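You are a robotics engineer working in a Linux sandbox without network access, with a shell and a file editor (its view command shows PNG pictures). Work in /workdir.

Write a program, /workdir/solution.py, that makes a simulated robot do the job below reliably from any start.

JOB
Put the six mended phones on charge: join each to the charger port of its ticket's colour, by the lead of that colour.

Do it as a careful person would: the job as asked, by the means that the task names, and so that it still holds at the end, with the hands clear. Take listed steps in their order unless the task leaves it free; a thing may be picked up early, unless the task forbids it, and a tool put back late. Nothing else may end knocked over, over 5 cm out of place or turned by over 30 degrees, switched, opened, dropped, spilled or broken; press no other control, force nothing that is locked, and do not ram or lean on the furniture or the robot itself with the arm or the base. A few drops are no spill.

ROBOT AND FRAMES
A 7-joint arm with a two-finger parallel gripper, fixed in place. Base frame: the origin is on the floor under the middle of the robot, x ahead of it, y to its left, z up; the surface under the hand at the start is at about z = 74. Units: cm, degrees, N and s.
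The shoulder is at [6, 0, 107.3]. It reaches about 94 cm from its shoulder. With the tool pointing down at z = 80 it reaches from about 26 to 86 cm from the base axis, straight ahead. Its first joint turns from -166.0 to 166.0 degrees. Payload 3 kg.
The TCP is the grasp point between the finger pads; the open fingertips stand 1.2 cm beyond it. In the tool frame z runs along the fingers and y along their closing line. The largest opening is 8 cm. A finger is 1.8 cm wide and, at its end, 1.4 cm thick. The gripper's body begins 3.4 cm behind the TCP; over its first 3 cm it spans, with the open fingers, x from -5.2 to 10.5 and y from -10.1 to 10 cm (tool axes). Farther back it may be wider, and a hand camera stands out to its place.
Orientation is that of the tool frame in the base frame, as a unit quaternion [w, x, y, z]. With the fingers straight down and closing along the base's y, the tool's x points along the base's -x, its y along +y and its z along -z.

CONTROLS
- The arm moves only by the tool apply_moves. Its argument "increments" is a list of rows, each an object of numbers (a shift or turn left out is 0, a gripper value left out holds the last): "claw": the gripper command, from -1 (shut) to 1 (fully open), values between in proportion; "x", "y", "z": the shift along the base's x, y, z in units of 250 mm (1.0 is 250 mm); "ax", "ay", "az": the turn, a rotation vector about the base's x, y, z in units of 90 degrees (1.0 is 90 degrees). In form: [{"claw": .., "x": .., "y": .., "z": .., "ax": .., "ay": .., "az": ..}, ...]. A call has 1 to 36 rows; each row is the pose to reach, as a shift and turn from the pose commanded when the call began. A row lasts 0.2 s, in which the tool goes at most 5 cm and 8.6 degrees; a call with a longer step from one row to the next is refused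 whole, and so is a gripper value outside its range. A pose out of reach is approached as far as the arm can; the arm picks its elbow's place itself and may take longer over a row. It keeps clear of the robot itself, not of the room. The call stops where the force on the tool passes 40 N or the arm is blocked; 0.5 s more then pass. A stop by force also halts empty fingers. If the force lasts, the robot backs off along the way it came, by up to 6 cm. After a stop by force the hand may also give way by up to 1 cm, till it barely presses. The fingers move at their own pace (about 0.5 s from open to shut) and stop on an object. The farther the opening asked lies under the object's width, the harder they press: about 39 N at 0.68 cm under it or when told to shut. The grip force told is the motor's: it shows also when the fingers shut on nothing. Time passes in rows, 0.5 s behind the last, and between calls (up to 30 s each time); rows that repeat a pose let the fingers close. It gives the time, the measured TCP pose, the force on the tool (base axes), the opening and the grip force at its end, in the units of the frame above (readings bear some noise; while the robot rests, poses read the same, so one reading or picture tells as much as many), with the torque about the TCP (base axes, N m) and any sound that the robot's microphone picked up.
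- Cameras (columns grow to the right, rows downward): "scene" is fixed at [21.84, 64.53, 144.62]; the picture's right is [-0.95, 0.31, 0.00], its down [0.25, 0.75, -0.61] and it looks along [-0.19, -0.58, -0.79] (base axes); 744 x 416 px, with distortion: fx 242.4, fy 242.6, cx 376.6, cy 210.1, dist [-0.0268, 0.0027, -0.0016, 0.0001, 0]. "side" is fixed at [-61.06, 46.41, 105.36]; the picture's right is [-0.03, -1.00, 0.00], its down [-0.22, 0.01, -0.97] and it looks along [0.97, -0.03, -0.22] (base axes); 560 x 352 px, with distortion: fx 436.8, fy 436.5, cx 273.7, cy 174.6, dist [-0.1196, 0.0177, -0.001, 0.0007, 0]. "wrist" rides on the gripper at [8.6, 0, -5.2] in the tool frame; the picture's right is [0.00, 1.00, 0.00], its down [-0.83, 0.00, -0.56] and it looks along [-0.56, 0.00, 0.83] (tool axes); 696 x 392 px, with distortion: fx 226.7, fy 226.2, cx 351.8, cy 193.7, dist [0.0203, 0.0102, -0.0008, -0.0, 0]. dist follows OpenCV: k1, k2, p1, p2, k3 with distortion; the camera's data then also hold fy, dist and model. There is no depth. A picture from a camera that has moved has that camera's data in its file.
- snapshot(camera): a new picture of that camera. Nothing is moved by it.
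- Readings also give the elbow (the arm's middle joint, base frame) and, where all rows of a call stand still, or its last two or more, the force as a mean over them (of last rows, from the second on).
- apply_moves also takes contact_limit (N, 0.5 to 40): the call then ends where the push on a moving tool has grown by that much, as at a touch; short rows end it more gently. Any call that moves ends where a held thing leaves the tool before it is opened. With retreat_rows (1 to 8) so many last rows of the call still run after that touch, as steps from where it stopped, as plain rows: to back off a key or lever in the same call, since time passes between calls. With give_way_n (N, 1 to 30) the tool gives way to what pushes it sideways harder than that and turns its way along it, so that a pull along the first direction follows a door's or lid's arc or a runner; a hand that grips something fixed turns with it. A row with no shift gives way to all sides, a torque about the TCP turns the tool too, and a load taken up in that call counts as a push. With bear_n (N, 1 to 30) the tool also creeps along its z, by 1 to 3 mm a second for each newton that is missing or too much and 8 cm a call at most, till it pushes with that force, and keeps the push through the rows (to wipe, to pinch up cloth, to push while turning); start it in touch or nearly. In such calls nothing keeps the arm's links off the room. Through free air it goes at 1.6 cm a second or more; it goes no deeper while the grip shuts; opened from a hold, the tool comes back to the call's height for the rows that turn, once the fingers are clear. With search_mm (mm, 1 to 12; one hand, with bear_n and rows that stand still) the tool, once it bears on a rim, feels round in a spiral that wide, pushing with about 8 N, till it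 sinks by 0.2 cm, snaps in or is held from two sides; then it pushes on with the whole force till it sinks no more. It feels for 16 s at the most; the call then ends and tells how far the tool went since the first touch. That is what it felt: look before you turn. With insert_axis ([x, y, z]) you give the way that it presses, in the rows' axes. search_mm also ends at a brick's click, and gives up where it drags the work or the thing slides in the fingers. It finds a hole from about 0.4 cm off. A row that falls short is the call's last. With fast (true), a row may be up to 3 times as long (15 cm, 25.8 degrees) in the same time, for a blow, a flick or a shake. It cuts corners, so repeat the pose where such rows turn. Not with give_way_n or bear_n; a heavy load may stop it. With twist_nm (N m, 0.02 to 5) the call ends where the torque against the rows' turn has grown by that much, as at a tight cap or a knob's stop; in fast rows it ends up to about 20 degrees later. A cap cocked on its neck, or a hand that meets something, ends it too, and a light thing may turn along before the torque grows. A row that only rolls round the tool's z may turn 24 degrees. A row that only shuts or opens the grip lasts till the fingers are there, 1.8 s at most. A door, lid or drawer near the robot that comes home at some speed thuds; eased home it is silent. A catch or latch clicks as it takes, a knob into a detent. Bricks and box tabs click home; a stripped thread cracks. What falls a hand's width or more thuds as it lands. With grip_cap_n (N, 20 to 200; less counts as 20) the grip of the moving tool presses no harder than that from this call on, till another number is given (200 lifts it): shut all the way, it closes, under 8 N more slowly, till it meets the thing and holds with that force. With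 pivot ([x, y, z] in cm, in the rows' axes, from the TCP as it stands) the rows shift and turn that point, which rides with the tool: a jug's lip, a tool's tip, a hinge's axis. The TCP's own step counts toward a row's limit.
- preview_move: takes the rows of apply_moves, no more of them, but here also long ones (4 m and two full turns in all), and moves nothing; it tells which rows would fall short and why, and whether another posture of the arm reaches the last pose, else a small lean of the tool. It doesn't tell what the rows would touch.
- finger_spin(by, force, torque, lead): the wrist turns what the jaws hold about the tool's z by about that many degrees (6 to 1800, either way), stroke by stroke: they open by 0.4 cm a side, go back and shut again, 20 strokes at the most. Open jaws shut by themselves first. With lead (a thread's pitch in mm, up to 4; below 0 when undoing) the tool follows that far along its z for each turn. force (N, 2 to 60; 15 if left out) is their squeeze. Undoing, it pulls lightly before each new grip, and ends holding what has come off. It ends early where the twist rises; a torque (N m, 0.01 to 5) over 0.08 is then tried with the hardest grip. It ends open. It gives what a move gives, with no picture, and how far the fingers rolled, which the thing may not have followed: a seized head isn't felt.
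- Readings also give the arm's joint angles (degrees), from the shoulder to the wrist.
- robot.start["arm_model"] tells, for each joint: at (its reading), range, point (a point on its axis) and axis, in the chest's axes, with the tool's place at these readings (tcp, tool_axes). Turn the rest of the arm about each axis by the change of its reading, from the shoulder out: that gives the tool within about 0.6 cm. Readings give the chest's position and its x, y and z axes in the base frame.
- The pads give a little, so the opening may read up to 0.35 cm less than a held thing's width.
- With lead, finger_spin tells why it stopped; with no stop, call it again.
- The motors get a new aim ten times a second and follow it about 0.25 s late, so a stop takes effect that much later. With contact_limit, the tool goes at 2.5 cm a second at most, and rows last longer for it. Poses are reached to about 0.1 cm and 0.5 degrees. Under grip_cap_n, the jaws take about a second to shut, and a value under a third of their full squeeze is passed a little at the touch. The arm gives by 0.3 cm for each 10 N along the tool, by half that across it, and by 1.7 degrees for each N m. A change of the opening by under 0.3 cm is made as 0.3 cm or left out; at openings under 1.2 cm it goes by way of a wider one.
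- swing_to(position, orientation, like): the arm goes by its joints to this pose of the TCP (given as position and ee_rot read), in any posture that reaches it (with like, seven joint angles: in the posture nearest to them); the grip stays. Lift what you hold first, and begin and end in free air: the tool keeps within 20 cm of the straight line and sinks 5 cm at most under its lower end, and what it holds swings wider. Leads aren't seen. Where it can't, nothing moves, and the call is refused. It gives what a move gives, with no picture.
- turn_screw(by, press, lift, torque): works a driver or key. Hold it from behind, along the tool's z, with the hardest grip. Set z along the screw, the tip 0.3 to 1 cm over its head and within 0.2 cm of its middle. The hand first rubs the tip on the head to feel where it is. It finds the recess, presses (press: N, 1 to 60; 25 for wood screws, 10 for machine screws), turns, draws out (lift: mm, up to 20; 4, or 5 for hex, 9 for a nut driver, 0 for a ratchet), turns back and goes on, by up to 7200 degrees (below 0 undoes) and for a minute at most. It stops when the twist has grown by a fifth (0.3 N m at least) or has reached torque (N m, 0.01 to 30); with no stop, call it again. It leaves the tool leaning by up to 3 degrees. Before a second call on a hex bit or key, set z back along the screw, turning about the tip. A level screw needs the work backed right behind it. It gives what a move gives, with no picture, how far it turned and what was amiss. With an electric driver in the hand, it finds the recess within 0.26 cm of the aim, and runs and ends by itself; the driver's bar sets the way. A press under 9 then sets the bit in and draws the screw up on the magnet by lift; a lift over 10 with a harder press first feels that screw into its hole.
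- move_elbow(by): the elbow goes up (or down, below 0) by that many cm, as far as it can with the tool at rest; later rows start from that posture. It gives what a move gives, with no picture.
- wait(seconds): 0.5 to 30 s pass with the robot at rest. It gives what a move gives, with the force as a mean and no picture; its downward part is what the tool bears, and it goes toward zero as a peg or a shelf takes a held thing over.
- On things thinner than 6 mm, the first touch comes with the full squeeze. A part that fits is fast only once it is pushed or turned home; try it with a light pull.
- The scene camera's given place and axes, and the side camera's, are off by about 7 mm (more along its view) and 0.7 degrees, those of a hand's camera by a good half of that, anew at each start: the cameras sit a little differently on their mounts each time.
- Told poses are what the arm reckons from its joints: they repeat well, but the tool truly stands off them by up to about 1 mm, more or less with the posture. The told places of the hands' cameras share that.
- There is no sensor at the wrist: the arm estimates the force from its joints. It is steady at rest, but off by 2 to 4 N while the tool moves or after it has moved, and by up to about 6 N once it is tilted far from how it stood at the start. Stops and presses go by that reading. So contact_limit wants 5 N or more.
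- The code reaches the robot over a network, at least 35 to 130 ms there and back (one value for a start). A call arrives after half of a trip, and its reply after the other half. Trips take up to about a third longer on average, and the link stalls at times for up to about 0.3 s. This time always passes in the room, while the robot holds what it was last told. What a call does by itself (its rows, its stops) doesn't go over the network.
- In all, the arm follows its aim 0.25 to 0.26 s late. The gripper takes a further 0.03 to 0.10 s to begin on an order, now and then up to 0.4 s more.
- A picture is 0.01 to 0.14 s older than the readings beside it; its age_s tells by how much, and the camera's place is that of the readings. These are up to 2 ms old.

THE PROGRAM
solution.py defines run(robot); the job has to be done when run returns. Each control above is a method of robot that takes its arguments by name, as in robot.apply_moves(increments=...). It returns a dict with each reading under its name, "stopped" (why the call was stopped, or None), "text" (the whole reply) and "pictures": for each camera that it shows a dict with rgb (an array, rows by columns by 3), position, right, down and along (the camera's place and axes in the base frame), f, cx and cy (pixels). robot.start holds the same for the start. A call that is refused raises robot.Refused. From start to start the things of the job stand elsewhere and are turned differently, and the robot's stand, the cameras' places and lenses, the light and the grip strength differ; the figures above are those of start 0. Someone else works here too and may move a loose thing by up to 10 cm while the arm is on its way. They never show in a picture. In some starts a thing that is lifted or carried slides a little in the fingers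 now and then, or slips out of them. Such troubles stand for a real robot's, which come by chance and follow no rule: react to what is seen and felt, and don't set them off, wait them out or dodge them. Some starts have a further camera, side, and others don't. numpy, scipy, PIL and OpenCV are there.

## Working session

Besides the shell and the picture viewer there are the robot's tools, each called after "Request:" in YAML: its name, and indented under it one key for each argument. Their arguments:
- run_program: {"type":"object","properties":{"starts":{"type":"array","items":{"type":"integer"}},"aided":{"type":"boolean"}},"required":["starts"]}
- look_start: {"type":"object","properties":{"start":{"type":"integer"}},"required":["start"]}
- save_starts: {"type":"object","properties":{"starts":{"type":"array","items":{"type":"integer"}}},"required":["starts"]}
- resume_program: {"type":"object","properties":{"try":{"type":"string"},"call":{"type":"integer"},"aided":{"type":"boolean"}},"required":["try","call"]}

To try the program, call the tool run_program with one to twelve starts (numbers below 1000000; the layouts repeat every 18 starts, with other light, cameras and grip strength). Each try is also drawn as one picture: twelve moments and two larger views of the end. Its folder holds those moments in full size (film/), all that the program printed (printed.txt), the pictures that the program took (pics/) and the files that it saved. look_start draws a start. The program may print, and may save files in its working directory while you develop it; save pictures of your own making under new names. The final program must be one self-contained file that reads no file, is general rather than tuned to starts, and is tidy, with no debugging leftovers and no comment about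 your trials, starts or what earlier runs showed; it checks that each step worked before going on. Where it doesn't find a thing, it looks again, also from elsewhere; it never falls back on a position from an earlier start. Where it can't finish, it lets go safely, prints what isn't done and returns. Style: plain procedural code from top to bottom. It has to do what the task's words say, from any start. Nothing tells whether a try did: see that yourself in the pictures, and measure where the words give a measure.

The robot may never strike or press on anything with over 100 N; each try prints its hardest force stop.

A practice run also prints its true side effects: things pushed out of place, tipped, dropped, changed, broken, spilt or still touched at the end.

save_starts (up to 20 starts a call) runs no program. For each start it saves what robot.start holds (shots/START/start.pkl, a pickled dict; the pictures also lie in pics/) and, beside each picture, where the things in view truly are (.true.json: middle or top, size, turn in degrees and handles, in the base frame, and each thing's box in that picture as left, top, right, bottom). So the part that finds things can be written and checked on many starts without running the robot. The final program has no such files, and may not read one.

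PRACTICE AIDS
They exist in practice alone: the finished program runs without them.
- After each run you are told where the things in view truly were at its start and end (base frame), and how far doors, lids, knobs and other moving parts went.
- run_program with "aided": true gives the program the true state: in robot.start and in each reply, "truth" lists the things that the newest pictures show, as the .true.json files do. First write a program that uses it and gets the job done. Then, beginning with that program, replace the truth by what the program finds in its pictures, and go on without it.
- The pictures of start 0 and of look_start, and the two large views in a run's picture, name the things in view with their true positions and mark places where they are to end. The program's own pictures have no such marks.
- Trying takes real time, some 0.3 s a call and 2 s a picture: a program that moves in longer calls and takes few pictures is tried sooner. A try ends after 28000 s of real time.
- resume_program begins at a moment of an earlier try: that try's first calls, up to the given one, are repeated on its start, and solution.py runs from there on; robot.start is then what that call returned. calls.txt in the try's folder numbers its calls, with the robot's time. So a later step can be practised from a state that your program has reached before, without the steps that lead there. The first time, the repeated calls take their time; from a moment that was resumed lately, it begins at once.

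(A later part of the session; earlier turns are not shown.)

```bash
cd /workdir && ls && cat mk.sh && wc -l src/*.py && cat src/p1.py
```

```text
all18.py
ba0.py
ba1.py
ba2.py
ba3.py
ba4.py
c1.py
dl.py
ex0.py
lg.py
lib0.py
m1.py
mk.sh
ms.py
mv0.py
old
ord.py
pics
rect.py
runs
shots
solution.py
src
stack.py
start0
tc.py
td.py
v
view.py
zoom.py
cd /workdir; cat src/p1.py src/p2.py src/p3.py src/p4.py src/p5.py src/dev.py > solution.py; python -c "import solution"
   31 src/dev.py
   28 src/dev1.py
   13 src/dev2.py
   20 src/ex1.py
  303 src/p1.py
  139 src/p2.py
  112 src/p3.py
  416 src/p4.py
   83 src/p5.py
   82 src/p6.py
 1227 total
"""Join six phones to a six-port charger, each by the lead of its ticket's colour.

Lengths are in cm and angles in degrees.  The work frame has its origin on the bench under the
middle of the charger's front; x points into the sockets, y to the left and z up.  The hand frame
has its origin between the fingertips; x points away from the wrist camera and z up the fingers.
A plug's frame has its origin in the middle of its coloured body, and x points to its metal tip.
"""
import itertools

import cv2
import numpy as np
from scipy.spatial.transform import Rotation

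COLOURS = ["red", "orange", "yellow", "green", "blue", "purple"]
HUES = np.radians([0.0, 26.5, 51.0, 137.0, 224.5, 266.0])
BARE, UNSEEN = -1, -2
BENCH_Z = 74.0

TCP_IN_HAND = np.array([[-1.0, 0, 0, 0], [0, 1, 0, 0], [0, 0, -1, 1.2], [0, 0, 0, 1]])

PORT_PITCH = 3.1
TOP_LABEL = dict(x=1.89, z=4.81, length=3.17, width=2.7)
FRONT_LABEL = dict(z=3.98, height=1.11, width=2.43)
TICKET = dict(x=4.21, z=3.08, length=5.78, width=5.05)
RACK_HEIGHT, RACK_LIP = 4.9, 0.9

PLUGS = dict(wide=dict(length=2.39, width=1.55, height=0.80, tip=0.87, grip=1.52, socket_z=2.45),
             slim=dict(length=2.19, width=1.18, height=0.67, tip=0.60, grip=1.14, socket_z=2.62))
RELIEF_LENGTH, RELIEF_WIDTH, CABLE_WIDTH = 1.05, 0.5, 0.35
FINGER_WIDTH, FINGER_THICK, FINGER_ROW = 1.8, 1.42, 245
WRIST_RANGE = (-100.0, 200.0)
TIP_GAP, CARRY_HEIGHT = 0.1, 9.0
BEND_TO_PLUG, HANG_HEIGHT = 21.2, 30.0
PINCH_LEANS = (0, 12, -12, 24, -24, 36, -36)
CELL = 0.1

state = {}


# ---------------------------------------------------------------- geometry

def pose(position=(0, 0, 0), yaw=0.0, pitch=0.0, roll=0.0):
    """Pose matrix; a positive pitch lowers the frame's x axis."""
    matrix = np.eye(4)
    matrix[:3, :3] = Rotation.from_euler("ZYX", [yaw, pitch, roll], degrees=True).as_matrix()
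    matrix[:3, 3] = position
    return matrix


def angles(matrix):
    return Rotation.from_matrix(matrix[:3, :3]).as_euler("ZYX", degrees=True)


def apply(matrix, points):
    return np.asarray(points, float) @ matrix[:3, :3].T + matrix[:3, 3]


def wrap(angle):
    return (angle + 180.0) % 360.0 - 180.0


def rectangle(centre, side_a, side_b):
    centre, a, b = np.array(centre, float), np.array(side_a) / 2, np.array(side_b) / 2
    return np.array([centre - a - b, centre + a - b, centre + a + b, centre - a + b])


# ---------------------------------------------------------------- arm

def hand_in_base(reading):
    w, x, y, z = reading["ee_rot"]
    tcp = np.eye(4)
    tcp[:3, :3] = Rotation.from_quat([x, y, z, w]).as_matrix()
    tcp[:3, 3] = reading["position"]
    return tcp @ np.linalg.inv(TCP_IN_HAND)


def hand():
    """The measured pose of the hand in the work frame."""
    return np.linalg.inv(state["frame"]) @ hand_in_base(state["reading"])


def aim():
    """The commanded pose of the hand in the work frame."""
    return np.linalg.inv(state["frame"]) @ state["aim_in_base"]


def force():
    """The force on the hand in the work frame."""
    reading = state["reading"]
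    return np.array(reading.get("mean force", reading["contact_force"])) @ state["frame"][:3, :3]


def wrist_turn(matrix):
    """The hand's yaw from the direction that points away from the robot, as the wrist counts it."""
    in_base = state["frame"] @ matrix
    bearing = np.degrees(np.arctan2(in_base[1, 3], in_base[0, 3] - 6.0))
    return wrap(angles(in_base)[0] - bearing - 50.0) + 50.0


def row_to(matrix, opening=None):
    """The row that takes the hand from its commanded pose to this one."""
    start, goal = state["aim_in_base"] @ TCP_IN_HAND, state["frame"] @ matrix @ TCP_IN_HAND
    shift = (goal[:3, 3] - start[:3, 3]) / 25.0
    turn = Rotation.from_matrix(goal[:3, :3] @ start[:3, :3].T).as_rotvec(degrees=True) / 90.0
    row = dict(zip(["x", "y", "z", "ax", "ay", "az"], map(float, [*shift, *turn])))
    if opening is not None:
        row["claw"] = float(np.clip(opening / 4.0 - 1.0, -1.0, 1.0))
    return row


def send(path, opening=None, **options):
    """Drive the hand through the poses of path, one row each; tell whether it got through."""
    for first in range(0, len(path), 36):
        part = path[first:first + 36]
        state["reading"] = state["robot"].apply_moves(increments=[row_to(goal, opening) for goal in part], **options)
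        state["aim_in_base"] = state["frame"] @ part[-1]
        if state["reading"]["stopped"] or "short by" in state["reading"]["text"]:
            log('  STOP', state["reading"]["stopped"], hand()[:3, 3].round(2), aim()[:3, 3].round(2), force().round(1))
            state["aim_in_base"] = hand_in_base(state["reading"])
            return False
    return True


def in_reach(matrix):
    return "would fall short" not in state["robot"].preview_move(increments=[row_to(matrix)])


def set_fingers(opening):
    send([aim()] * 3, opening)
    return state["reading"]["grip_width"]


def line(start, goal, step, turn_step=4.8):
    """Poses from start to goal, turning the way that the wrist allows."""
    first, last = angles(start), angles(goal)
    turn = wrap(last - first)
    turn[0] += 360.0 * round((wrist_turn(goal) - wrist_turn(start) - turn[0]) / 360.0)
    shift = goal[:3, 3] - start[:3, 3]
    count = int(max(1, np.ceil(np.linalg.norm(shift) / step), np.ceil(np.abs(turn).sum() / turn_step)))
    return [pose(start[:3, 3] + shift * i / count, *(first + turn * i / count)) for i in range(1, count + 1)]


def move(*goals, step=4.0, opening=None, rest=1, **options):
    """Go to each of the goals in turn, by straight lines."""
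    path = [aim()]
    for goal in goals:
        path += line(path[-1], goal, step)
    return send(path[1:] + path[-1:] * rest, opening, **options)


# ---------------------------------------------------------------- pictures

def told_camera(picture):
    u, _, vt = np.linalg.svd(np.array([picture["right"], picture["down"], picture["along"]], float).T)
    matrix = np.eye(4)
    matrix[:3, :3] = u @ vt
    matrix[:3, 3] = picture["position"]
    return matrix


def digest(picture):
    """White-balance a picture on the bench, and split it into the six colours."""
    rgb = picture["rgb"].astype(np.float32)
    upper = rgb[:240:3, ::3].reshape(-1, 3)
    plain = upper[upper.min(1) > 0.62 * upper.max(1)]
    plain = plain[plain.sum(1) >= np.median(plain.sum(1))] if len(plain) else upper
    rgb = cv2.GaussianBlur(rgb / np.maximum(np.median(plain, 0), 1.0), (0, 0), 0.5)
    high, chroma = rgb.max(2), rgb.max(2) - rgb.min(2)
    hue = np.radians(cv2.cvtColor(rgb, cv2.COLOR_RGB2HSV)[..., 0])
    off = np.abs((hue - HUES[:, None, None] + np.pi) % (2 * np.pi) - np.pi).astype(np.float32)
    maps = chroma * np.clip(1.3 - off / 0.33, 0.0, 1.0)
    coloured = (chroma > 0.3 * high) & (chroma > 0.1) & (off.min(0) < 0.33)
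    lens = np.array([[picture["f"], 0, picture["cx"]], [0, picture.get("fy", picture["f"]), picture["cy"]], [0, 0, 1]])
    return dict(maps=maps, grey=rgb.mean(2),
                label=np.where(coloured, off.argmin(0), BARE).astype(np.int8), lens=lens,
                dist=np.array(picture.get("dist", np.zeros(5)), float))


def look():
    """A wrist picture with the pose that the hand, at rest in free air, had for it."""
    picture = state["robot"].snapshot(camera="wrist")["pictures"]["wrist"]
    view = digest(picture)
    view["hand_in_base"] = told_camera(picture) @ np.linalg.inv(state["told_mount"])
    state["aim_in_base"] = view["hand_in_base"]
    return view


def hand_of(view):
    return np.linalg.inv(state["frame"]) @ view["hand_in_base"]


def camera_of(view):
    return hand_of(view) @ state["mount"]


def project(view, points, camera=None):
    """Pixels of points; those far outside the field of view are put well off the picture."""
    camera = camera_of(view) if camera is None else camera
    local = (np.asarray(points, float) - camera[:3, 3]) @ camera[:3, :3]
    depth = np.maximum(local[..., 2], 1e-3)
    x, y = np.clip(local[..., 0] / depth, -3, 3), np.clip(local[..., 1] / depth, -3, 3)
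    k1, k2, p1, p2, k3 = view["dist"]
    r2 = x * x + y * y
    gain = 1 + r2 * (k1 + r2 * (k2 + r2 * k3))
    u = x * gain + 2 * p1 * x * y + p2 * (r2 + 2 * x * x)
    v = y * gain + 2 * p2 * x * y + p1 * (r2 + 2 * y * y)
    lens = view["lens"]
    return np.stack([lens[0, 0] * u + lens[0, 2], lens[1, 1] * v + lens[1, 2]], -1)


def on_plane(view, pixels, z):
    """The points at height z that these pixels show."""
    camera = camera_of(view)
    flat = cv2.undistortPoints(np.array(pixels, float).reshape(-1, 1, 2), view["lens"], view["dist"]).reshape(-1, 2)
    rays = np.c_[flat, np.ones(len(flat))] @ camera[:3, :3].T
    return camera[:3, 3] + rays * ((z - camera[2, 3]) / np.minimum(rays[:, 2], -1e-3))[:, None]


def sample(image, pixels, outside=0.0, smooth=True):
    pixels = pixels.astype(np.float32)
    return cv2.remap(image.astype(np.float32, copy=False), pixels[..., 0], pixels[..., 1],
                     cv2.INTER_LINEAR if smooth else cv2.INTER_NEAREST, borderValue=outside)


def grid(xs, ys, z):
    x, y = np.meshgrid(xs, ys, indexing="ij")
    return np.stack([x, y, np.full_like(x, z)], -1)


# ---------------------------------------------------------------- fitting outlines

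def outline_marks(view, corners, shapes, reach):
    """Find the edges of convex shapes within reach pixels of their projected corners.

    A shape is (corner indices, map index, whether its outline is closed).  Each mark holds the two
    corners of its side, its place along that side, the edge's pixel and the outward normal.
    """
    height, width = view["label"].shape
    steps = np.arange(-reach - 2.5, reach + 2.51, 0.25)
    marks, tried = [np.zeros((0, 7))], 0
    for indices, channel, closed in shapes:
        points = corners[indices]
        if np.abs(points - [width / 2, height / 2]).max() > width:
            continue
        order = indices[cv2.convexHull(points.astype(np.float32), returnPoints=False).ravel()] if closed else indices
        spots = []
        for i, j in zip(order, np.roll(order, -1) if closed else order[1:]):
            along = corners[j] - corners[i]
            length = np.linalg.norm(along)
            if length < 5.0:
                continue
            normal = np.array([along[1], -along[0]]) / length
            normal *= np.sign(normal @ (corners[i] - points.mean(0)))
            spots += [[i, j, t, *(corners[i] + t * along), *normal]
                      for t in np.linspace(0.15, 0.85, int(np.clip(length / 3, 2, 12)))]
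        spots = np.array(spots).reshape(-1, 7)
        spots = spots[(np.abs(spots[:, 3:5] - [width / 2, height / 2]) < [width / 2 - 8, height / 2 - 8]).all(1)]
        if not len(spots):
            continue
        tried += len(spots)
        profile = sample(view["maps"][channel], spots[:, None, 3:5] + steps[:, None] * spots[:, None, 5:7])
        inner, outer = profile[:, :-20], profile[:, 20:]
        drop = profile[:, 7:-13] - profile[:, 13:-7]
        drop = np.where((outer < 0.45 * inner) & (inner > 0.1), drop, 0.0) / (1 + (steps[10:-10] / (1.5 * reach)) ** 2)
        best = drop.argmax(1)
        around = np.take_along_axis(profile, best[:, None] + np.arange(3, 18), 1)
        share = (around - around[:, -1:]) / np.maximum(around[:, :1] - around[:, -1:], 1e-3)
        spots[:, 3:5] += (steps[best + 3] + 0.25 * (share.sum(1) - 0.5))[:, None] * spots[:, 5:7]
        marks.append(spots[(drop.max(1) > 0.04) & (best > 0) & (best < drop.shape[1] - 1)])
    return np.vstack(marks), tried


def mark_errors(corners, marks):
    first, second, share = corners[marks[:, 0].astype(int)], corners[marks[:, 1].astype(int)], marks[:, 2:3]
    return ((first + share * (second - first) - marks[:, 3:5]) * marks[:, 5:7]).sum(1)


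def fit(model, shapes, views, start, spread, reaches):
    """Adjust the values of model(values, view) -> corner pixels till its shapes lie on the pictures' edges.

    Gives the values and, for each view, the share of the outline that was found where it belongs.
    """
    start, spread = np.array(start, float), np.array(spread, float)
    values = start.copy()
    for reach in reaches:
        found = [outline_marks(view, model(values, view), shapes, reach) for view in views]

        def errors(trial):
            return np.concatenate([mark_errors(model(trial, view), marks) for view, (marks, _) in zip(views, found)])

        error = errors(values)
        slopes = np.array([errors(values + 0.01 * nudge) - error for nudge in np.diag(spread)]).T / 0.01
        change = np.zeros(len(values))
        for scale in np.array([1.0, 0.6, 0.35, 0.25, 0.25]) * reach:
            weights = 1.0 / (1 + ((error + slopes @ change) / scale) ** 2) ** 2
            change = np.linalg.solve(slopes.T @ (weights[:, None] * slopes) + np.eye(len(values)),
                                     (start - values) / spread - slopes.T @ (weights * error))
        values = values + change * spread
    support = [np.sum(np.abs(mark_errors(model(values, view), marks)) < 1.0) / max(tried, 8)
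               for view, (marks, tried) in zip(views, found)]
    return values, np.array(support)
```

```bash
cd /workdir && cat src/p2.py
```

```text
# ---------------------------------------------------------------- charger and phones

def port_y(index):
    return (index - 2.5) * PORT_PITCH


def label_corners(index):
    """The corners of a port's two colour labels, the one on top and the one over the socket."""
    top, front = TOP_LABEL, FRONT_LABEL
    return np.vstack([
        rectangle([top["x"], port_y(index), top["z"]], [top["length"], 0, 0], [0, top["width"], 0]),
        rectangle([0, port_y(index), front["z"]], [0, 0, front["height"]], [0, front["width"], 0])])


def ticket_corners(x, y, yaw):
    """The corners of the ticket of a phone whose socket is at x, y."""
    corners = rectangle([TICKET["x"], 0, TICKET["z"]], [TICKET["length"], 0, 0], [0, TICKET["width"], 0])
    return apply(pose([x, y, 0], yaw), corners)


def find_charger(view):
    """Look for six labels of different colours in a row on a dark box; give its pose and their colours."""
    blobs = []
    for colour in range(len(COLOURS)):
        mask = cv2.morphologyEx((view["label"] == colour).astype(np.uint8), cv2.MORPH_CLOSE, np.ones((3, 3)))
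        _, _, stats, middles = cv2.connectedComponentsWithStats(mask)
        blobs += [(colour, stat[4], *on_plane(view, middle, TOP_LABEL["z"])[0])
                  for stat, middle in zip(stats[1:], middles[1:]) if stat[4] >= 15]
    blobs = np.array(blobs).reshape(-1, 5)
    robot_place = np.linalg.inv(state["frame"])[:3, 3]
    best, best_size = None, 0.0
    for right, left in itertools.permutations(blobs[:, 2:], 2):
        if not 0.85 < np.linalg.norm(left - right) / (5 * PORT_PITCH) < 1.15:
            continue
        middle = (left + right) / 2
        charger = pose([middle[0], middle[1], 0], np.degrees(np.arctan2(right[0] - left[0], left[1] - right[1])))
        charger = charger @ pose([-TOP_LABEL["x"], 0, 0])
        gaps = np.linalg.norm(np.linspace(right, left, 6)[:, None] - blobs[:, 2:], axis=2)
        row = blobs[gaps.argmin(1)]
        if (middle - robot_place) @ charger[:3, 0] < 0 or gaps.min(1).max() > 1.0 or len(set(row[:, 0])) < 6:
            continue
        lid = apply(charger, grid(np.array([4.2, 4.8]), np.linspace(-8, 8, 17), TOP_LABEL["z"]))
        if np.median(sample(view["grey"], project(view, lid), 1.0)) < 0.5 and row[:, 1].sum() > best_size:
            best, best_size = (charger, row[:, 0].astype(int).tolist()), row[:, 1].sum()
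    return best


def find_tickets(views):
    """The rough place along the rack of the ticket of each colour."""
    xs, ys = np.arange(0.0, 9.0, 0.1), np.arange(-45.0, 45.0, 0.1)
    size = (round(TICKET["width"] * 10), round(TICKET["length"] * 10))
    charger = list(itertools.product([-0.5, 5.0], [-3.2 * PORT_PITCH, 3.2 * PORT_PITCH], [3.0, 5.0]))
    labels = []
    for view in views:
        label = view["label"].copy()
        cv2.fillConvexPoly(label, cv2.convexHull(project(view, charger).astype(np.int32)), -1)
        labels.append(sample(label, project(view, grid(xs, ys, TICKET["z"])), -1, smooth=False))
    tickets = {}
    for colour in range(len(COLOURS)):
        cover = np.max([cv2.blur(np.float32(label == colour), size, borderType=cv2.BORDER_CONSTANT)
                        for label in labels], 0)
        i, j = np.unravel_index(cover.argmax(), cover.shape)
        if cover[i, j] > 0.22:
            tickets[colour] = [xs[i] - TICKET["x"], ys[j], 0.0]
    return tickets


def calibrate(views, tickets):
    """Fit the camera's mount, the work frame and the phones to the labels and tickets."""
    phones = sorted(tickets)
    labels = np.vstack([label_corners(index) for index in range(6)])
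    channels = list(np.repeat(state["ports"], 2)) + phones
    shapes = [(np.arange(4) + 4 * i, channel, True) for i, channel in enumerate(channels)]

    def model(values, view):
        rack = np.vstack([labels] + [ticket_corners(*phone) for phone in values[9:].reshape(-1, 3)])
        rack = apply(pose([values[6], values[7], 0], values[8]), rack)
        return project(view, rack, camera_of(view) @ pose(values[:3], *values[3:6]))

    start = np.concatenate([np.zeros(9)] + [tickets[colour] for colour in phones])
    spread = [0.5] * 3 + [0.7] * 3 + [1.0, 1.0, 2.0] + [0.5, 0.5, 0.5] * len(phones)
    values, support = fit(model, shapes, views, start, spread, [9, 7, 5, 3, 2, 2])
    state["mount"] = state["mount"] @ pose(values[:3], *values[3:6])
    state["frame"] = state["frame"] @ pose([values[6], values[7], 0], values[8])
    state["phones"] = dict(zip(phones, values[9:].reshape(-1, 3)))
    return support


def search_for_charger():
    """Turn the hand's camera about, from the start's place and then from higher up, till it shows the charger."""
    here = hand()[:3, 3]
    bearing = np.degrees(np.arctan2(here[1], here[0]))
    for height, turn in itertools.product([26.0, 36.0], [-15, -50, 20, 55, -85]):
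        place = here * min(1.0, 44.0 / np.hypot(here[0], here[1]))
        move(pose([place[0], place[1], height], bearing + turn), opening=8.0)
        found = find_charger(look())
        if found:
            return found
    return None


def survey_rack():
    """Find the charger and the phones and set the work frame on them."""
    found = search_for_charger()
    if not found:
        return False
    state["frame"] = state["frame"] @ found[0]
    move(pose([-7, 0, 16], 0, 12))
    views = [look()]
    found = find_charger(views[0]) or (np.eye(4), found[1])
    state["frame"] = state["frame"] @ found[0]
    state["ports"] = found[1]
    for place, yaw, pitch in [([-8, -22, 14], 0, 5), ([-3, 0, 7], -50, 0), ([-3, 0, 7], 50, 0), ([-8, 22, 14], 0, 5)]:
        move(pose(place, yaw, pitch), rest=2)
        views.append(look())
    support = calibrate(views, find_tickets(views))
    log('support', support.round(2), state["mount"][:3, 3].round(2), np.array(list(state["phones"].values()))[:, 1].round(2))
    return True


def socket_pose(colour, kind):
    """The pose of a plug of this kind when it is home in its socket."""
    x, y, yaw = (0.0, port_y(state["ports"].index(colour)), 0.0) if kind == "wide" else state["phones"][colour]
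    return pose([x, y, PLUGS[kind]["socket_z"]], yaw) @ pose([-PLUGS[kind]["length"] / 2, 0, 0])


def sight_socket(colour, kind, view):
    """The socket's pose as this view shows it, by the labels or the ticket over it."""
    if kind == "wide":
        corners, channels = np.vstack([label_corners(index) for index in range(6)]), np.repeat(state["ports"], 2)
    else:
        corners, channels = ticket_corners(*state["phones"][colour]), [colour]
    shapes = [(np.arange(4) + 4 * i, channel, True) for i, channel in enumerate(channels)]
    shift, support = fit(lambda values, seen: project(seen, corners + values), shapes, [view],
                         np.zeros(3), [0.1, 0.15, 0.03], [5, 3, 2])
    log('  socket', shift.round(2), support.round(2))
    return pose(shift * (support[0] > 0.3)) @ socket_pose(colour, kind)
```

```bash
cd /workdir && cat src/p3.py
```

```text
# ---------------------------------------------------------------- plugs

def prism(back, front, width, height, chamfer):
    section = [(width / 2, height / 2 - chamfer), (width / 2 - chamfer, height / 2)]
    return np.array([(x, y * side, z * level) for x in (back, front) for y, z in section
                     for side in (-1, 1) for level in (-1, 1)])


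def plug_corners(kind):
    """Sixteen corners of a plug's body, then sixteen of the sleeve behind it."""
    size = PLUGS[kind]
    back = -size["length"] / 2
    return np.vstack([prism(back, -back, size["width"], size["height"], 0.09),
                      prism(back - RELIEF_LENGTH, back, RELIEF_WIDTH, RELIEF_WIDTH, 0.145)])


def plug_parts(kind, margin=0.0):
    """The corners of a plug's body, of its sleeve and of the start of its cable."""
    corners = plug_corners(kind)
    back = corners[:, 0].min()
    parts = [corners[:16], corners[16:], prism(back - 0.5, back, CABLE_WIDTH, CABLE_WIDTH, 0.1)]
    return [part + margin * np.sign(part - part.mean(0)) for part in parts]


def without(view, plugs, margin):
    """The view with these plugs blotted out."""
    label = view["label"].copy()
    for plug in plugs:
        for part in plug_parts(plug["kind"], margin):
            pixels = project(view, apply(plug["pose"], part)).round().astype(np.int32)
            cv2.fillConvexPoly(label, cv2.convexHull(pixels), UNSEEN)
    return dict(view, label=label)


def seated_plugs():
    return [dict(colour=colour, kind=kind, pose=socket_pose(colour, kind)) for colour, kind in sorted(state["home"])]


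def labels_at(view, points):
    """The colour that the view shows at each point, or BARE, or UNSEEN."""
    label = view["label"].astype(np.float32)
    label[FINGER_ROW:] = UNSEEN
    seen = sample(label, project(view, points), UNSEEN, smooth=False)
    eye, x, z = camera_of(view)[:3, 3], points[..., 0], points[..., 2]
    behind_rack = (eye[0] > 0) & (z * (eye[0] - x) - x * (eye[2] - z) < RACK_HEIGHT * (eye[0] - x))
    seen[(x > 0) | behind_rack] = UNSEEN
    return seen


def plug_template(kind, placed, eye, centre):
    """The cells round centre that a plug so placed covers as seen from eye, and the cells beside them."""
    inside = np.zeros((81, 81), np.uint8)
    for part in plug_parts(kind):
        points = apply(placed, part)
        points = eye + (points - eye) * ((centre[2] - eye[2]) / (points[:, 2] - eye[2]))[:, None]
        cells = ((points - centre)[:, 1::-1] / CELL + 40) * 16
        cv2.fillConvexPoly(inside, cv2.convexHull(cells.round().astype(np.int32)), 1, shift=4)
    inside = inside.astype(np.float32)
    inside = (inside + cv2.erode(inside, np.ones((3, 3)))) / 2
    return inside, cv2.dilate(inside, np.ones((9, 9))) - inside


def match_plugs(view, colour, low, high):
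    """For each thick blob of a colour between the corners low and high: the best pose of each kind of plug on it."""
    xs, ys = np.arange(low[0] - 5, high[0] + 5, CELL), np.arange(low[1] - 5, high[1] + 5, CELL)
    label = labels_at(without(view, [it for it in seated_plugs() if it["colour"] == colour], 0.25), grid(xs, ys, 0.4))
    own, bare = np.float32(label == colour), np.float32(label == BARE)
    thick = cv2.GaussianBlur(own, (0, 0), 4.0) - 0.7 * cv2.blur(own, (61, 61))
    inner, eye, blobs = thick[50:-50, 50:-50], camera_of(view)[:3, 3], []
    while len(blobs) < 5 and inner.max() > 0.42:
        i, j = np.add(np.unravel_index(inner.argmax(), inner.shape), 50)
        cv2.circle(thick, (int(j), int(i)), 13, 0.0, -1)
        centre, patch = np.array([xs[i], ys[j], 0.4]), np.s_[i - 50:i + 51, j - 50:j + 51]
        doubt = 0.15 * sum(np.linalg.norm(place - centre[:2]) < 1.5 for place in state["mistaken"][colour])
        best = {}
        for kind, roll, yaw in itertools.product(PLUGS, (0, 90), range(0, 360, 10)):
            placed = pose([xs[i], ys[j], PLUGS[kind]["width" if roll else "height"] / 2], yaw, 0, roll)
            inside, beside = plug_template(kind, placed, eye, centre)
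            score = (cv2.matchTemplate(own[patch], inside - 0.5 * beside, cv2.TM_CCORR)
                     - cv2.matchTemplate(bare[patch], inside, cv2.TM_CCORR)) / inside.sum() - 0.08 * bool(roll)
            if kind not in best or score.max() > best[kind]["score"]:
                placed[:2, 3] += np.subtract(np.unravel_index(score.argmax(), score.shape), 10) * CELL
                best[kind] = dict(colour=colour, kind=kind, pose=placed, score=score.max(), doubt=doubt)
        blobs.append(best)
    return blobs


def assign_plugs(blobs, kinds):
    """Choose a different blob for each of the kinds so that they fit best; leave out those that fit badly."""
    options = [[None] + [blob[kind] for blob in blobs if blob[kind]["score"] > 0.3] for kind in kinds]
    best, best_score = [], 0.0
    for choice in itertools.product(*options):
        chosen = [plug for plug in choice if plug]
        apart = len(chosen) < 2 or np.linalg.norm((chosen[0]["pose"] - chosen[1]["pose"])[:2, 3]) > 1.2
        score = sum(max(plug["score"] - plug["doubt"], 0.01) for plug in chosen)
        if apart and score > best_score:
            best, best_score = chosen, score
    return best


def fit_plug(colour, kind, placed, views, spread, reaches):
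    """Shift and turn a plug's pose, along and about its own axes, onto its outline in the views."""
    corners = plug_corners(kind)
    shapes = [(np.arange(16), colour, True), (np.arange(16, 32), colour, True)]

    def model(values, view):
        return project(view, apply(placed @ pose(values[:3], *values[3:]), corners))

    values, support = fit(model, shapes, views, np.zeros(6), spread, reaches)
    return placed @ pose(values[:3], *values[3:]), support
```

```bash
cd /workdir && cat src/p4.py
```

```text
# ---------------------------------------------------------------- finding a plug and a way to take it

def name(plug):
    return f"{plug['kind']} {COLOURS[plug['colour']]} plug"


def leaned(matrix, angle):
    """The pose with the fingers leaned away from the robot by that angle."""
    outward = matrix[:2, 3] - np.linalg.inv(state["frame"])[:2, 3]
    axis = np.array([outward[1], -outward[0], 0.0]) / np.linalg.norm(outward)
    result = matrix.copy()
    result[:3, :3] = Rotation.from_rotvec(axis * angle, degrees=True).as_matrix() @ matrix[:3, :3]
    return result


def reachable(goal):
    """The pose, leaned where the arm would not reach it otherwise."""
    return next((option for option in (leaned(goal, angle) for angle in (0, 8, -8, 16, -16, 24, -24))
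                 if in_reach(option)), goal)


def look_from(goal):
    move(reachable(goal), opening=8.0, rest=2)
    return look()


def rise(height):
    here = aim()
    if here[2, 3] < height:
        move(pose([0, 0, height - here[2, 3]]) @ here, step=2.0, rest=0)


def survey_bench(shift=0.0):
    """Pictures of the bench in front of the rack, each with the corners of the part that it shows best."""
    stations = [-35.0, -11.7, 11.7, 35.0]
    rise(CARRY_HEIGHT)
    return [(look_from(pose([-17.0 - shift, y + 6.0 + shift, 19.0], 90, 20)), (-36, y + shift - 13), (-1, y + shift + 13))
            for y in (stations if aim()[1, 3] < 6 else stations[::-1])]


def find_edge(survey):
    """How far from the rack the bench ends, by the strongest step in brightness along its front."""
    xs = np.arange(-45.0, -24.0, 0.2)
    grey = np.hstack([sample(view["grey"], project(view, grid(xs, np.arange(low[1] + 3, high[1] - 3, 0.3), 0.0)))
                      for view, low, high in survey])
    return xs[np.abs(grey[4:] - grey[:-4]).clip(0, 0.2).mean(1).argmax() + 2]


def loose_plugs(survey):
    """The plugs that lie on the bench, of the leads that are not yet joined at both ends."""
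    plugs = []
    for colour in range(len(COLOURS)):
        kinds = [kind for kind in PLUGS if (colour, kind) not in state["home"]]
        if kinds:
            blobs = [blob for view, low, high in survey for blob in match_plugs(view, colour, low, high)]
            plugs += assign_plugs(blobs, kinds)
    return plugs


def wrist_allows(matrix):
    return WRIST_RANGE[0] < wrist_turn(matrix) < WRIST_RANGE[1]


def facing(placed):
    """The level pose under a pose, pointing its way or, where the wrist can't, the other way."""
    level = pose([placed[0, 3], placed[1, 3], 0], np.degrees(np.arctan2(placed[1, 0], placed[0, 0])))
    return level if wrist_allows(level) else level @ pose(yaw=180)


def look_twice(level):
    """Two close pictures of a level pose on the bench: one from the side, one from behind."""
    def inside(goal):
        return pose([0, max(0.0, state["wall"] + 1.0 - apply(goal, hand_outline())[:, 1].min()), 0]) @ goal

    sides = [level @ pose(yaw=turn) @ pose([1.5, 0, 7.5]) for turn in (-50, 50)]
    sides = [side for side in sides if wrist_allows(side) and abs(wrist_turn(side) - wrist_turn(level)) < 90]
    side = min(sides, key=lambda option: abs(apply(option, [-10, 0, 0])[1]))
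    return [look_from(inside(side)), look_from(inside(level @ pose([1.5, 0, 7.0])))]


def inspect(plug):
    """Look at a plug from close by and fit its pose anew; give the views, or None if it isn't there."""
    for _ in range(2):
        level = facing(plug["pose"])
        views = look_twice(level)
        blobs = match_plugs(views[1], plug["colour"], level[:2, 3] - 10, level[:2, 3] + 10)
        fitting = [blob[plug["kind"]] for blob in blobs
                   if blob[plug["kind"]]["score"] > max(0.3, max(other["score"] for other in blob.values()) - 0.1)]
        if not fitting:
            log('  not there', [{k: round(float(v['score']), 2) for k, v in b.items()} for b in blobs])
            break
        found = max(fitting, key=lambda it: it["score"] - 0.03 * np.linalg.norm((it["pose"] - level)[:2, 3]))
        level_fit = pose([*found["pose"][:2, 3], PLUGS[plug["kind"]]["height"] / 2], angles(found["pose"])[0])
        fits = [fit_plug(plug["colour"], plug["kind"], level_fit @ pose([0, 0, lift], roll=roll), views,
                         [0.4, 0.4, 0.3, 8, 10, 10], [8, 6, 4, 3, 2, 2])
                for lift, roll in [(0.0, 0), (0.35, 90), (0.4, 45), (0.4, -45), (0.7, 0)]]
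        plug["pose"], support = max(fits, key=lambda it: it[1].sum() + 0.15 * (it is fits[0]))
        change = np.linalg.inv(level) @ facing(plug["pose"])
        log('  inspect', plug["pose"][:3, 3].round(2), angles(plug["pose"]).round(), support.round(2), round(float(found['score']), 2), [round(float(f[1].sum()),2) for f in fits])
        if support.min() > 0.3 and np.linalg.norm(change[:2, 3]) < 2.0 and abs(angles(change)[0]) < 25:
            return views
    state["mistaken"][plug["colour"]].append(level[:2, 3])
    return None


def obstacles(colour, views, level, plugs, target=None):
    """Maps in a level frame: where anything stands, and where anything does that must not get between the fingers."""
    xs, ys = np.arange(-70, 71) * CELL, np.arange(-45, 46) * CELL
    taken, foreign = np.zeros((2, len(xs), len(ys)), bool)
    besides = [without(view, [target], 0.12) for view in views] if target else views
    for z in np.arange(0.2, 3.7, 0.3):
        points = apply(level, grid(xs, ys, z))
        first, second = (labels_at(view, points) for view in views)
        solid = (first == second) & (first >= 0)
        if z < 0.3:
            solid |= (first != BARE) & (second != BARE) & (np.maximum(first, second) >= 0)
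        taken |= solid
        foreign |= solid & (first != colour) & (second != colour)
        if target and z > target["pose"][2, 3] + 0.9:
            foreign |= solid & np.any([labels_at(view, points) >= 0 for view in besides], 0)
    cells = apply(level, grid(xs, ys, 0.0))
    for plug in plugs + seated_plugs():
        local, size = apply(np.linalg.inv(plug["pose"]), cells + [0, 0, plug["pose"][2, 3]]), PLUGS[plug["kind"]]
        body = ((np.abs(local[..., 0] - size["tip"] / 2) < (size["length"] + size["tip"]) / 2)
                & (np.abs(local[..., 1]) < size["width"] / 2 - 0.1) & (np.abs(local[..., 2]) < 0.5))
        taken |= body
        foreign |= body & (plug is not target)
    return np.float32(taken) + 10.0 * (cells[..., 0] > -RACK_LIP), np.float32(foreign)


def area(image, back, front, right, left):
    """The sum of a map from obstacles() over a rectangle, in square cm."""
    i, k, j, m = np.round(np.array([back, front, right, left]) / CELL).astype(int) + [70, 71, 45, 46]
    return float(image[max(i, 0):max(k, 0), max(j, 0):max(m, 0)].sum()) * CELL ** 2


def finger_area(image, first, last, side, opening, margin):
    """What the two fingers cover on their way along the plug from first to last."""
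    back, front = min(first, last) - FINGER_WIDTH / 2 - margin, max(first, last) + FINGER_WIDTH / 2 + margin
    inner, outer = opening / 2 - margin, opening / 2 + FINGER_THICK + margin
    return area(image, back, front, side + inner, side + outer) + area(image, back, front, side - outer, side - inner)


def plan_grasp(level, taken, foreign, width, holds, entries):
    """Choose where along a level pose the fingers come down, and where they close after sliding there."""
    misses = [apply(np.linalg.inv(level), place) for place in state["misses"]]
    best = None
    for (rank, hold), play in itertools.product(enumerate(holds), (0.55, 0.9, 1.3)):
        opening = width + play
        for entry in np.r_[hold, entries]:
            pushed = finger_area(taken, entry, hold, 0.0, opening, 0.0)
            caught = area(foreign, hold - 1.0, hold + 1.0, -opening / 2, opening / 2)
            base = (pushed + 8.0 * caught + 0.15 * rank + 0.2 * abs(play - 0.9) + 0.4 * abs(entry - hold)
                    + 1.5 * sum(np.hypot(x - entry, y) < 0.8 for x, y, _ in misses))
            for gap, side in [(opening, 0.0), (opening, 0.15), (opening, -0.15), (1.25, 0.0), (0.0, 0.0)]:
                cost = (base + 10.0 * finger_area(taken, entry, entry, side, gap, 0.05)
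                        + 1.5 * finger_area(taken, entry, entry, side, gap, 0.2) + 0.3 * (gap != opening) + 0.3 * abs(side))
                if best is None or cost < best["cost"]:
                    best = dict(cost=cost, hold=hold, opening=opening, entry=entry, gap=gap, side=side)
    return dict(best, level=level)


def plan_plug_grasp(plug, views, plugs):
    size, level = PLUGS[plug["kind"]], facing(plug["pose"])
    way = np.sign(level[:3, 0] @ plug["pose"][:3, 0])
    width = abs(plug["pose"][2, 2]) * size["width"] + abs(plug["pose"][2, 1]) * size["height"]
    taken, foreign = obstacles(plug["colour"], views, level, plugs, plug)
    plan = plan_grasp(level, taken, foreign, width, way * (size["length"] / 2 - np.array([1.4, 1.7, 2.0])),
                      way * np.arange(-2.75, 3.6, 0.25))
    ahead = sorted([plan["hold"], way * (size["length"] / 2 + size["tip"])])
    plan["draw_back"] = -2.5 * way * (area(foreign, *ahead, -width / 2, width / 2) > 0.08)
    log('  plan', {k: round(float(v), 2) for k, v in plan.items() if k != 'level'}, 'way', way)
    dump('obst', taken, foreign, plan)
    return plan


def hand_outline():
    """Points of the underside of the hand's body and of its camera."""
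    return np.vstack([grid(np.linspace(-5.2, 5.2, 5), np.linspace(-10, 10, 11), 4.6).reshape(-1, 3),
                      [[-10.5, -2.2, 5.2], [-10.5, 2.2, 5.2], [-10.5, 0, 9.0], [5.2, -10, 11], [5.2, 10, 11]]])


def hand_is_clear(matrix):
    """Whether the hand's body stays off the bench, the rack and the wall."""
    x, y, z = apply(matrix, hand_outline()).T
    floor = np.where(x < -0.5, 1.0, np.where(np.abs(y) < 3.3 * PORT_PITCH, RACK_HEIGHT, 3.9))
    return bool((z > floor).all() and (y > state["wall"]).all())


def low_pose(level, lean, tilt, opening):
    """The hand's pose over a level pose, pitched by lean and tilted back from the rack, with its fingers at the bench."""
    matrix = level @ pose(pitch=-lean)
    matrix[:3, :3] = pose(pitch=-tilt)[:3, :3] @ matrix[:3, :3]
    tips = rectangle([0, 0, 0], [FINGER_WIDTH, 0, 0], [0, opening + 2 * FINGER_THICK, 0])
    matrix[2, 3] += TIP_GAP - apply(matrix, tips)[:, 2].min()
    return matrix


def needed_lean(colour, kind):
    """The least lean of the hand at which the arm reaches this socket with room to push."""
    beyond = pose([0.8, 0, -0.4]) @ socket_pose(colour, kind)
    return next((lean for lean in range(3, 21, 3) if in_reach(beyond @ pose(pitch=-lean))), 21)


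# ---------------------------------------------------------------- taking, carrying and plugging in

def close_on(plan, leans):
    """Bring the fingers down as planned and shut them; give the opening, or 0 if they did not get there."""
    level = plan["level"]
    options = (low_pose(level @ pose([plan["hold"], 0, 0]), lean, tilt, plan["opening"])
               for lean in leans for tilt in (0, 3, 6))
    grasp = next((option for option in options if hand_is_clear(option) and in_reach(option)), None)
    state["misses"].append(apply(level, [plan["entry"], 0, 0]))
    if grasp is None:
        return 0.0

    def along(x, y=0.0, z=0.0):
        return pose(level[:3, :3] @ [x - plan["hold"], y, z]) @ grasp

    move(along(plan["entry"], plan["side"], 6.0), along(plan["entry"], plan["side"], 3.5), opening=plan["gap"], rest=2)
    move(along(plan["entry"], plan["side"]), step=0.5, contact_limit=7)
    if hand()[2, 3] > grasp[2, 3] + 0.25:
        return 0.0
    if plan["entry"] != plan["hold"] or plan["side"]:
        move(along(plan["entry"]), opening=plan["opening"], rest=2)
        if not move(grasp, step=0.5, contact_limit=8):
            return 0.0
    grip = set_fingers(0.0)
    log('  grip', grip, hand()[:3, 3].round(2), force().round(1))
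    return grip


def let_go(play):
    """Open the fingers a little and lift them off."""
    set_fingers(max(state["reading"]["grip_width"] + play, 1.3))
    move(pose([0, 0, 3.5]) @ aim(), step=0.7, rest=0, contact_limit=12)


def take(plug, plan):
    """Grip a plug from above and lift it; give its pose in the hand, or None with the hand empty."""
    size, least = PLUGS[plug["kind"]], needed_lean(plug["colour"], plug["kind"])
    grip = close_on(plan, (least, max(least, 12), 20, 3, -10))
    rolled = abs(plug["pose"][2, 1])
    if not (0.55 < grip < size["grip"] + 0.35 if rolled > 0.25 else abs(grip - size["grip"]) < 0.1):
        let_go(0.8)
        return None
    state["misses"].pop()
    held = np.linalg.inv(hand()) @ plug["pose"]
    yaw, pitch, roll = angles(held)
    flat = abs(grip - size["grip"]) < 0.04
    held = pose([held[0, 3], 0, held[2, 3]], 180.0 * (abs(yaw) > 90), pitch, 0.0 if flat else roll)
    dump('grip', plug, held)
    if plan["draw_back"]:
        move(pose(plan["level"][:3, :3] @ [plan["draw_back"], 0, 0.05]) @ aim(), step=0.5, rest=0, contact_limit=8)
    move(pose([min(0.0, -4.5 - aim()[0, 3]), 0, 3.0]) @ aim(), step=1.0, rest=0, contact_limit=10)
    return held


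def trace_cable(plug, view):
    """Level poses along the cable behind a plug, as far as the view shows it."""
    behind = grid(np.arange(-1.5, 0.0, 0.1), np.linspace(-0.15, 0.15, 3), 0.2)
    turns = np.arange(-30, 31, 5)
    here = pose([*apply(plug["pose"], [-PLUGS[plug["kind"]]["length"] / 2 - RELIEF_LENGTH, 0, 0])[:2], 0],
                angles(plug["pose"])[0])
    path = []
    while len(path) < 20:
        seen = np.array([labels_at(view, apply(here @ pose(yaw=turn), behind)).ravel() for turn in turns])
        best = np.argmax((seen == plug["colour"]).mean(1) + 0.5 * (seen >= 0).mean(1) - 0.004 * np.abs(turns))
        if np.mean(seen[best] < 0) > 0.6:
            break
        here = here @ pose(yaw=turns[best]) @ pose([-0.5, 0, 0])
        path.append(here)
    return path


def drag_out(plug, plugs, worth):
    """Pinch a plug's cable where it lies free and draw the plug out to a clearer place, if that costs less than worth."""
    views = look_twice(facing(plug["pose"] @ pose([-5.0, 0, 0])))
    plans = []
    for count, spot in enumerate(trace_cable(plug, views[1])):
        taken, foreign = obstacles(plug["colour"], views, facing(spot), plugs, plug)
        plan = plan_grasp(facing(spot), taken, foreign, CABLE_WIDTH + 0.35, [0.0], [])
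        between = apply(spot, grid(np.linspace(-0.8, 0.8, 9), np.linspace(-0.1, 0.1, 3), 0.2))
        missing = max(np.mean(labels_at(view, between) == BARE) for view in views)
        plans.append(dict(plan, cost=plan["cost"] + 0.06 * count + 2.0 * missing, spot=spot))
    plan = min(plans, key=lambda it: it["cost"], default=None)
    log('  drag plans', [round(float(it["cost"]), 1) for it in plans], round(worth, 1))
    if plan is None or plan["cost"] > worth:
        return False
    pulls = []
    for turn in range(-75, 76, 25):
        way = plan["spot"] @ pose(yaw=turn)
        foreign = obstacles(plug["colour"], views, way, plugs, plug)[1]
        for distance in (4.0, 6.0):
            shift = -distance * way[:3, 0]
            end = facing(pose(shift) @ plug["pose"])
            clutter = area(obstacles(plug["colour"], views, end, plugs, plug)[1], -2.0, 2.0, -2.6, 2.6)
            astray = max(end[0, 3] + 6.0, 0.0) + max(-22.0 - plan["spot"][0, 3] - shift[0], 0.0)
            pulls.append((area(foreign, -distance - 0.9, 0.0, -1.8, 1.8) + clutter + astray + 0.004 * abs(turn), shift))
    shift = min(pulls, key=lambda it: it[0])[1]
    log('  drag', plan["spot"][:2, 3].round(1), shift.round(1), round(min(it[0] for it in pulls), 1))
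    dump('obst', *obstacles(plug["colour"], views, plan["level"], plugs, plug), plan)
    if 0.15 < close_on(plan, (0, 10, 20)) < 0.6:
        move(pose(shift + [0, 0, 0.2]) @ aim(), step=0.5, contact_limit=8)
    let_go(0.9)
    return True


def carry(goal):
    """Lift what the hand holds, take it over and lower it to goal; tell whether the lead let it get there."""
    for top, limit in ((CARRY_HEIGHT, 9), (6.0, 12), (4.5, 15)):
        start = aim()
        height = np.clip(0.5 * np.linalg.norm((goal - start)[:2, 3]), 4.5, top)
        stations = [pose([0, 0, max(0.0, height - it[2, 3])]) @ it for it in (start, goal)]
        if move(*stations, goal, step=2.0, rest=2, contact_limit=limit):
            return True
        if state["reading"]["grip_width"] < 0.2:
            break
    return False


def check_hold(plug, held, view):
    """The plug's pose in the hand as the view shows it, or None if it is not fit to be plugged in."""
    size = PLUGS[plug["kind"]]
    fits = [fit_plug(plug["colour"], plug["kind"], hand_of(view) @ held @ pose([slide, 0, 0]), [view],
                     [0.3, 0.1, 0.1, 2, 5, 5], [10, 7, 4, 3, 2, 2]) for slide in (0.0, 0.5, -0.5)]
    placed, support = max(fits, key=lambda it: it[1][0] + 0.1 * (it is fits[0]))
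    seen = np.linalg.inv(hand_of(view)) @ placed
    nose = labels_at(view, apply(placed, grid(np.arange(0.0, size["length"] / 2 + size["tip"], 0.05),
                                              np.linspace(-0.3, 0.3, 7), size["height"] / 2)))
    covered = np.mean((nose >= 0) & (nose != plug["colour"]))
    log('  held', held[:3, 3].round(2), angles(held).round(1), '->', seen[:3, 3].round(2), angles(seen).round(1), support.round(2), 'cov', round(covered, 2), state["reading"]["grip_width"])
    seen = seen if support[0] > 0.35 else held
    if abs(state["reading"]["grip_width"] - size["grip"]) > 0.18 or abs(angles(seen)[2]) > 12:
        return None
    return seen if seen[0, 3] + size["length"] / 2 > FINGER_WIDTH / 2 + 0.1 else None


def put_down(plug, held, survey):
    """Lay the held plug on a bare patch of the bench, towards its socket and where it has not lain yet."""
    xs, ys = np.arange(-26.0, 0.0, 0.2), np.arange(-40.0, 40.0, 0.2)
    seen = np.array([labels_at(view, grid(xs, ys, 0.2)) for view, _, _ in survey])
    busy = np.float32((seen >= 0).any(0) & (seen != plug["colour"]).all(0))
    places = grid(xs, ys, 0.0)

    def distance(matrix):
        return np.linalg.norm(places[..., :2] - matrix[:2, 3], axis=2)

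    cost = 200 * cv2.blur(busy, (35, 35)) + 0.5 * distance(aim())
    cost += 0.6 * distance(pose([-9, 0, 0]) @ socket_pose(plug["colour"], plug["kind"]))
    cost += 100.0 * ((places[..., 0] > -7) | (places[..., 0] < -21) | (np.abs(places[..., 1]) > 33))
    for earlier in state["tries"][name(plug)]:
        cost += 3.0 * np.maximum(9.0 - distance(earlier), 0.0)
    other = (plug["colour"], "slim" if plug["kind"] == "wide" else "wide")
    if other in state["home"]:
        cost += 10.0 * np.maximum(distance(socket_pose(*other)) - 27.0, 0.0)
    place = places[np.unravel_index(cost.argmin(), cost.shape)]
    way = np.sign(held[0, 0])
    goal = low_pose(pose(place, 0.0 if way > 0 else 150.0), np.clip(way * angles(held)[1], -15, 20), 0, 1.5)
    log('  put down', place.round(1))
    carry(pose([0, 0, 2.0]) @ goal)
    move(pose([0, 0, goal[2, 3] + 0.3 - aim()[2, 3]]) @ aim(), step=0.5, contact_limit=7)
    let_go(1.5)


def lower_between(goal):
    """Lower the hand to goal, feeling for the gap between the plugs on either side."""
    for side in (0.0, 0.2, -0.2, 0.4, -0.4):
        move(pose([0, side, 1.2]) @ goal, step=1.0, rest=0, contact_limit=10)
        move(pose([0, side, 0.0]) @ goal, step=0.4, rest=2, contact_limit=6)
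        if hand()[2, 3] < goal[2, 3] + 0.08:
            break
        log('  landed', side, (hand() - goal)[:3, 3].round(2))
    move(goal, step=0.4, rest=2, contact_limit=12)


def push_home(plug, seated):
    """Push the held plug along its axis to the hand pose seated, and on till it snaps in."""
    size = PLUGS[plug["kind"]]
    clear = pose([-size["tip"] - 0.35, 0, 0]) @ seated
    lower_between(clear)
    rest = force()
    trace = []
    for depth in np.arange(-size["tip"] + 0.1, 1.3, 0.15):
        through = send([pose([depth, 0, 0]) @ seated] * 2)
        push, gap = rest - force(), (seated - hand())[0, 3]
        snapped = "snap" in state["reading"]["text"]
        trace.append((round(depth, 2), round(gap, 2), push.round().astype(int).tolist()))
        if snapped or not through or push[0] > (22 if gap > size["tip"] - 0.2 else 32):
            break
    log('  push', snapped, rest.round(1), (hand() - seated)[:3, 3].round(2), ' '.join(f'{a}:{b}:{c}' for a, b, c in trace).replace(', ', ','))
    if snapped:
        move(pose(hand()[:3, 3] - aim()[:3, 3]) @ aim(), rest=2)
    else:
        move(clear, step=0.4)
    return snapped


def plug_in(plug, held):
    """Carry the held plug to its socket and push it home; tell whether it snapped in."""
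    socket = socket_pose(plug["colour"], plug["kind"])
    for attempt in range(3):
        if not carry(pose([-4.0, 0, 1.3]) @ socket @ np.linalg.inv(held)):
            return False
        view = look()
        held = check_hold(plug, held, view)
        if held is None:
            return False
        socket = sight_socket(plug["colour"], plug["kind"], view)
        if push_home(plug, socket @ np.linalg.inv(held)):
            set_fingers(PLUGS[plug["kind"]]["grip"] + (0.33 if plug["kind"] == "wide" else 0.8))
            move(aim() @ pose([0, 0, 3.0]), step=0.5, rest=0)
            return True
    return False
```

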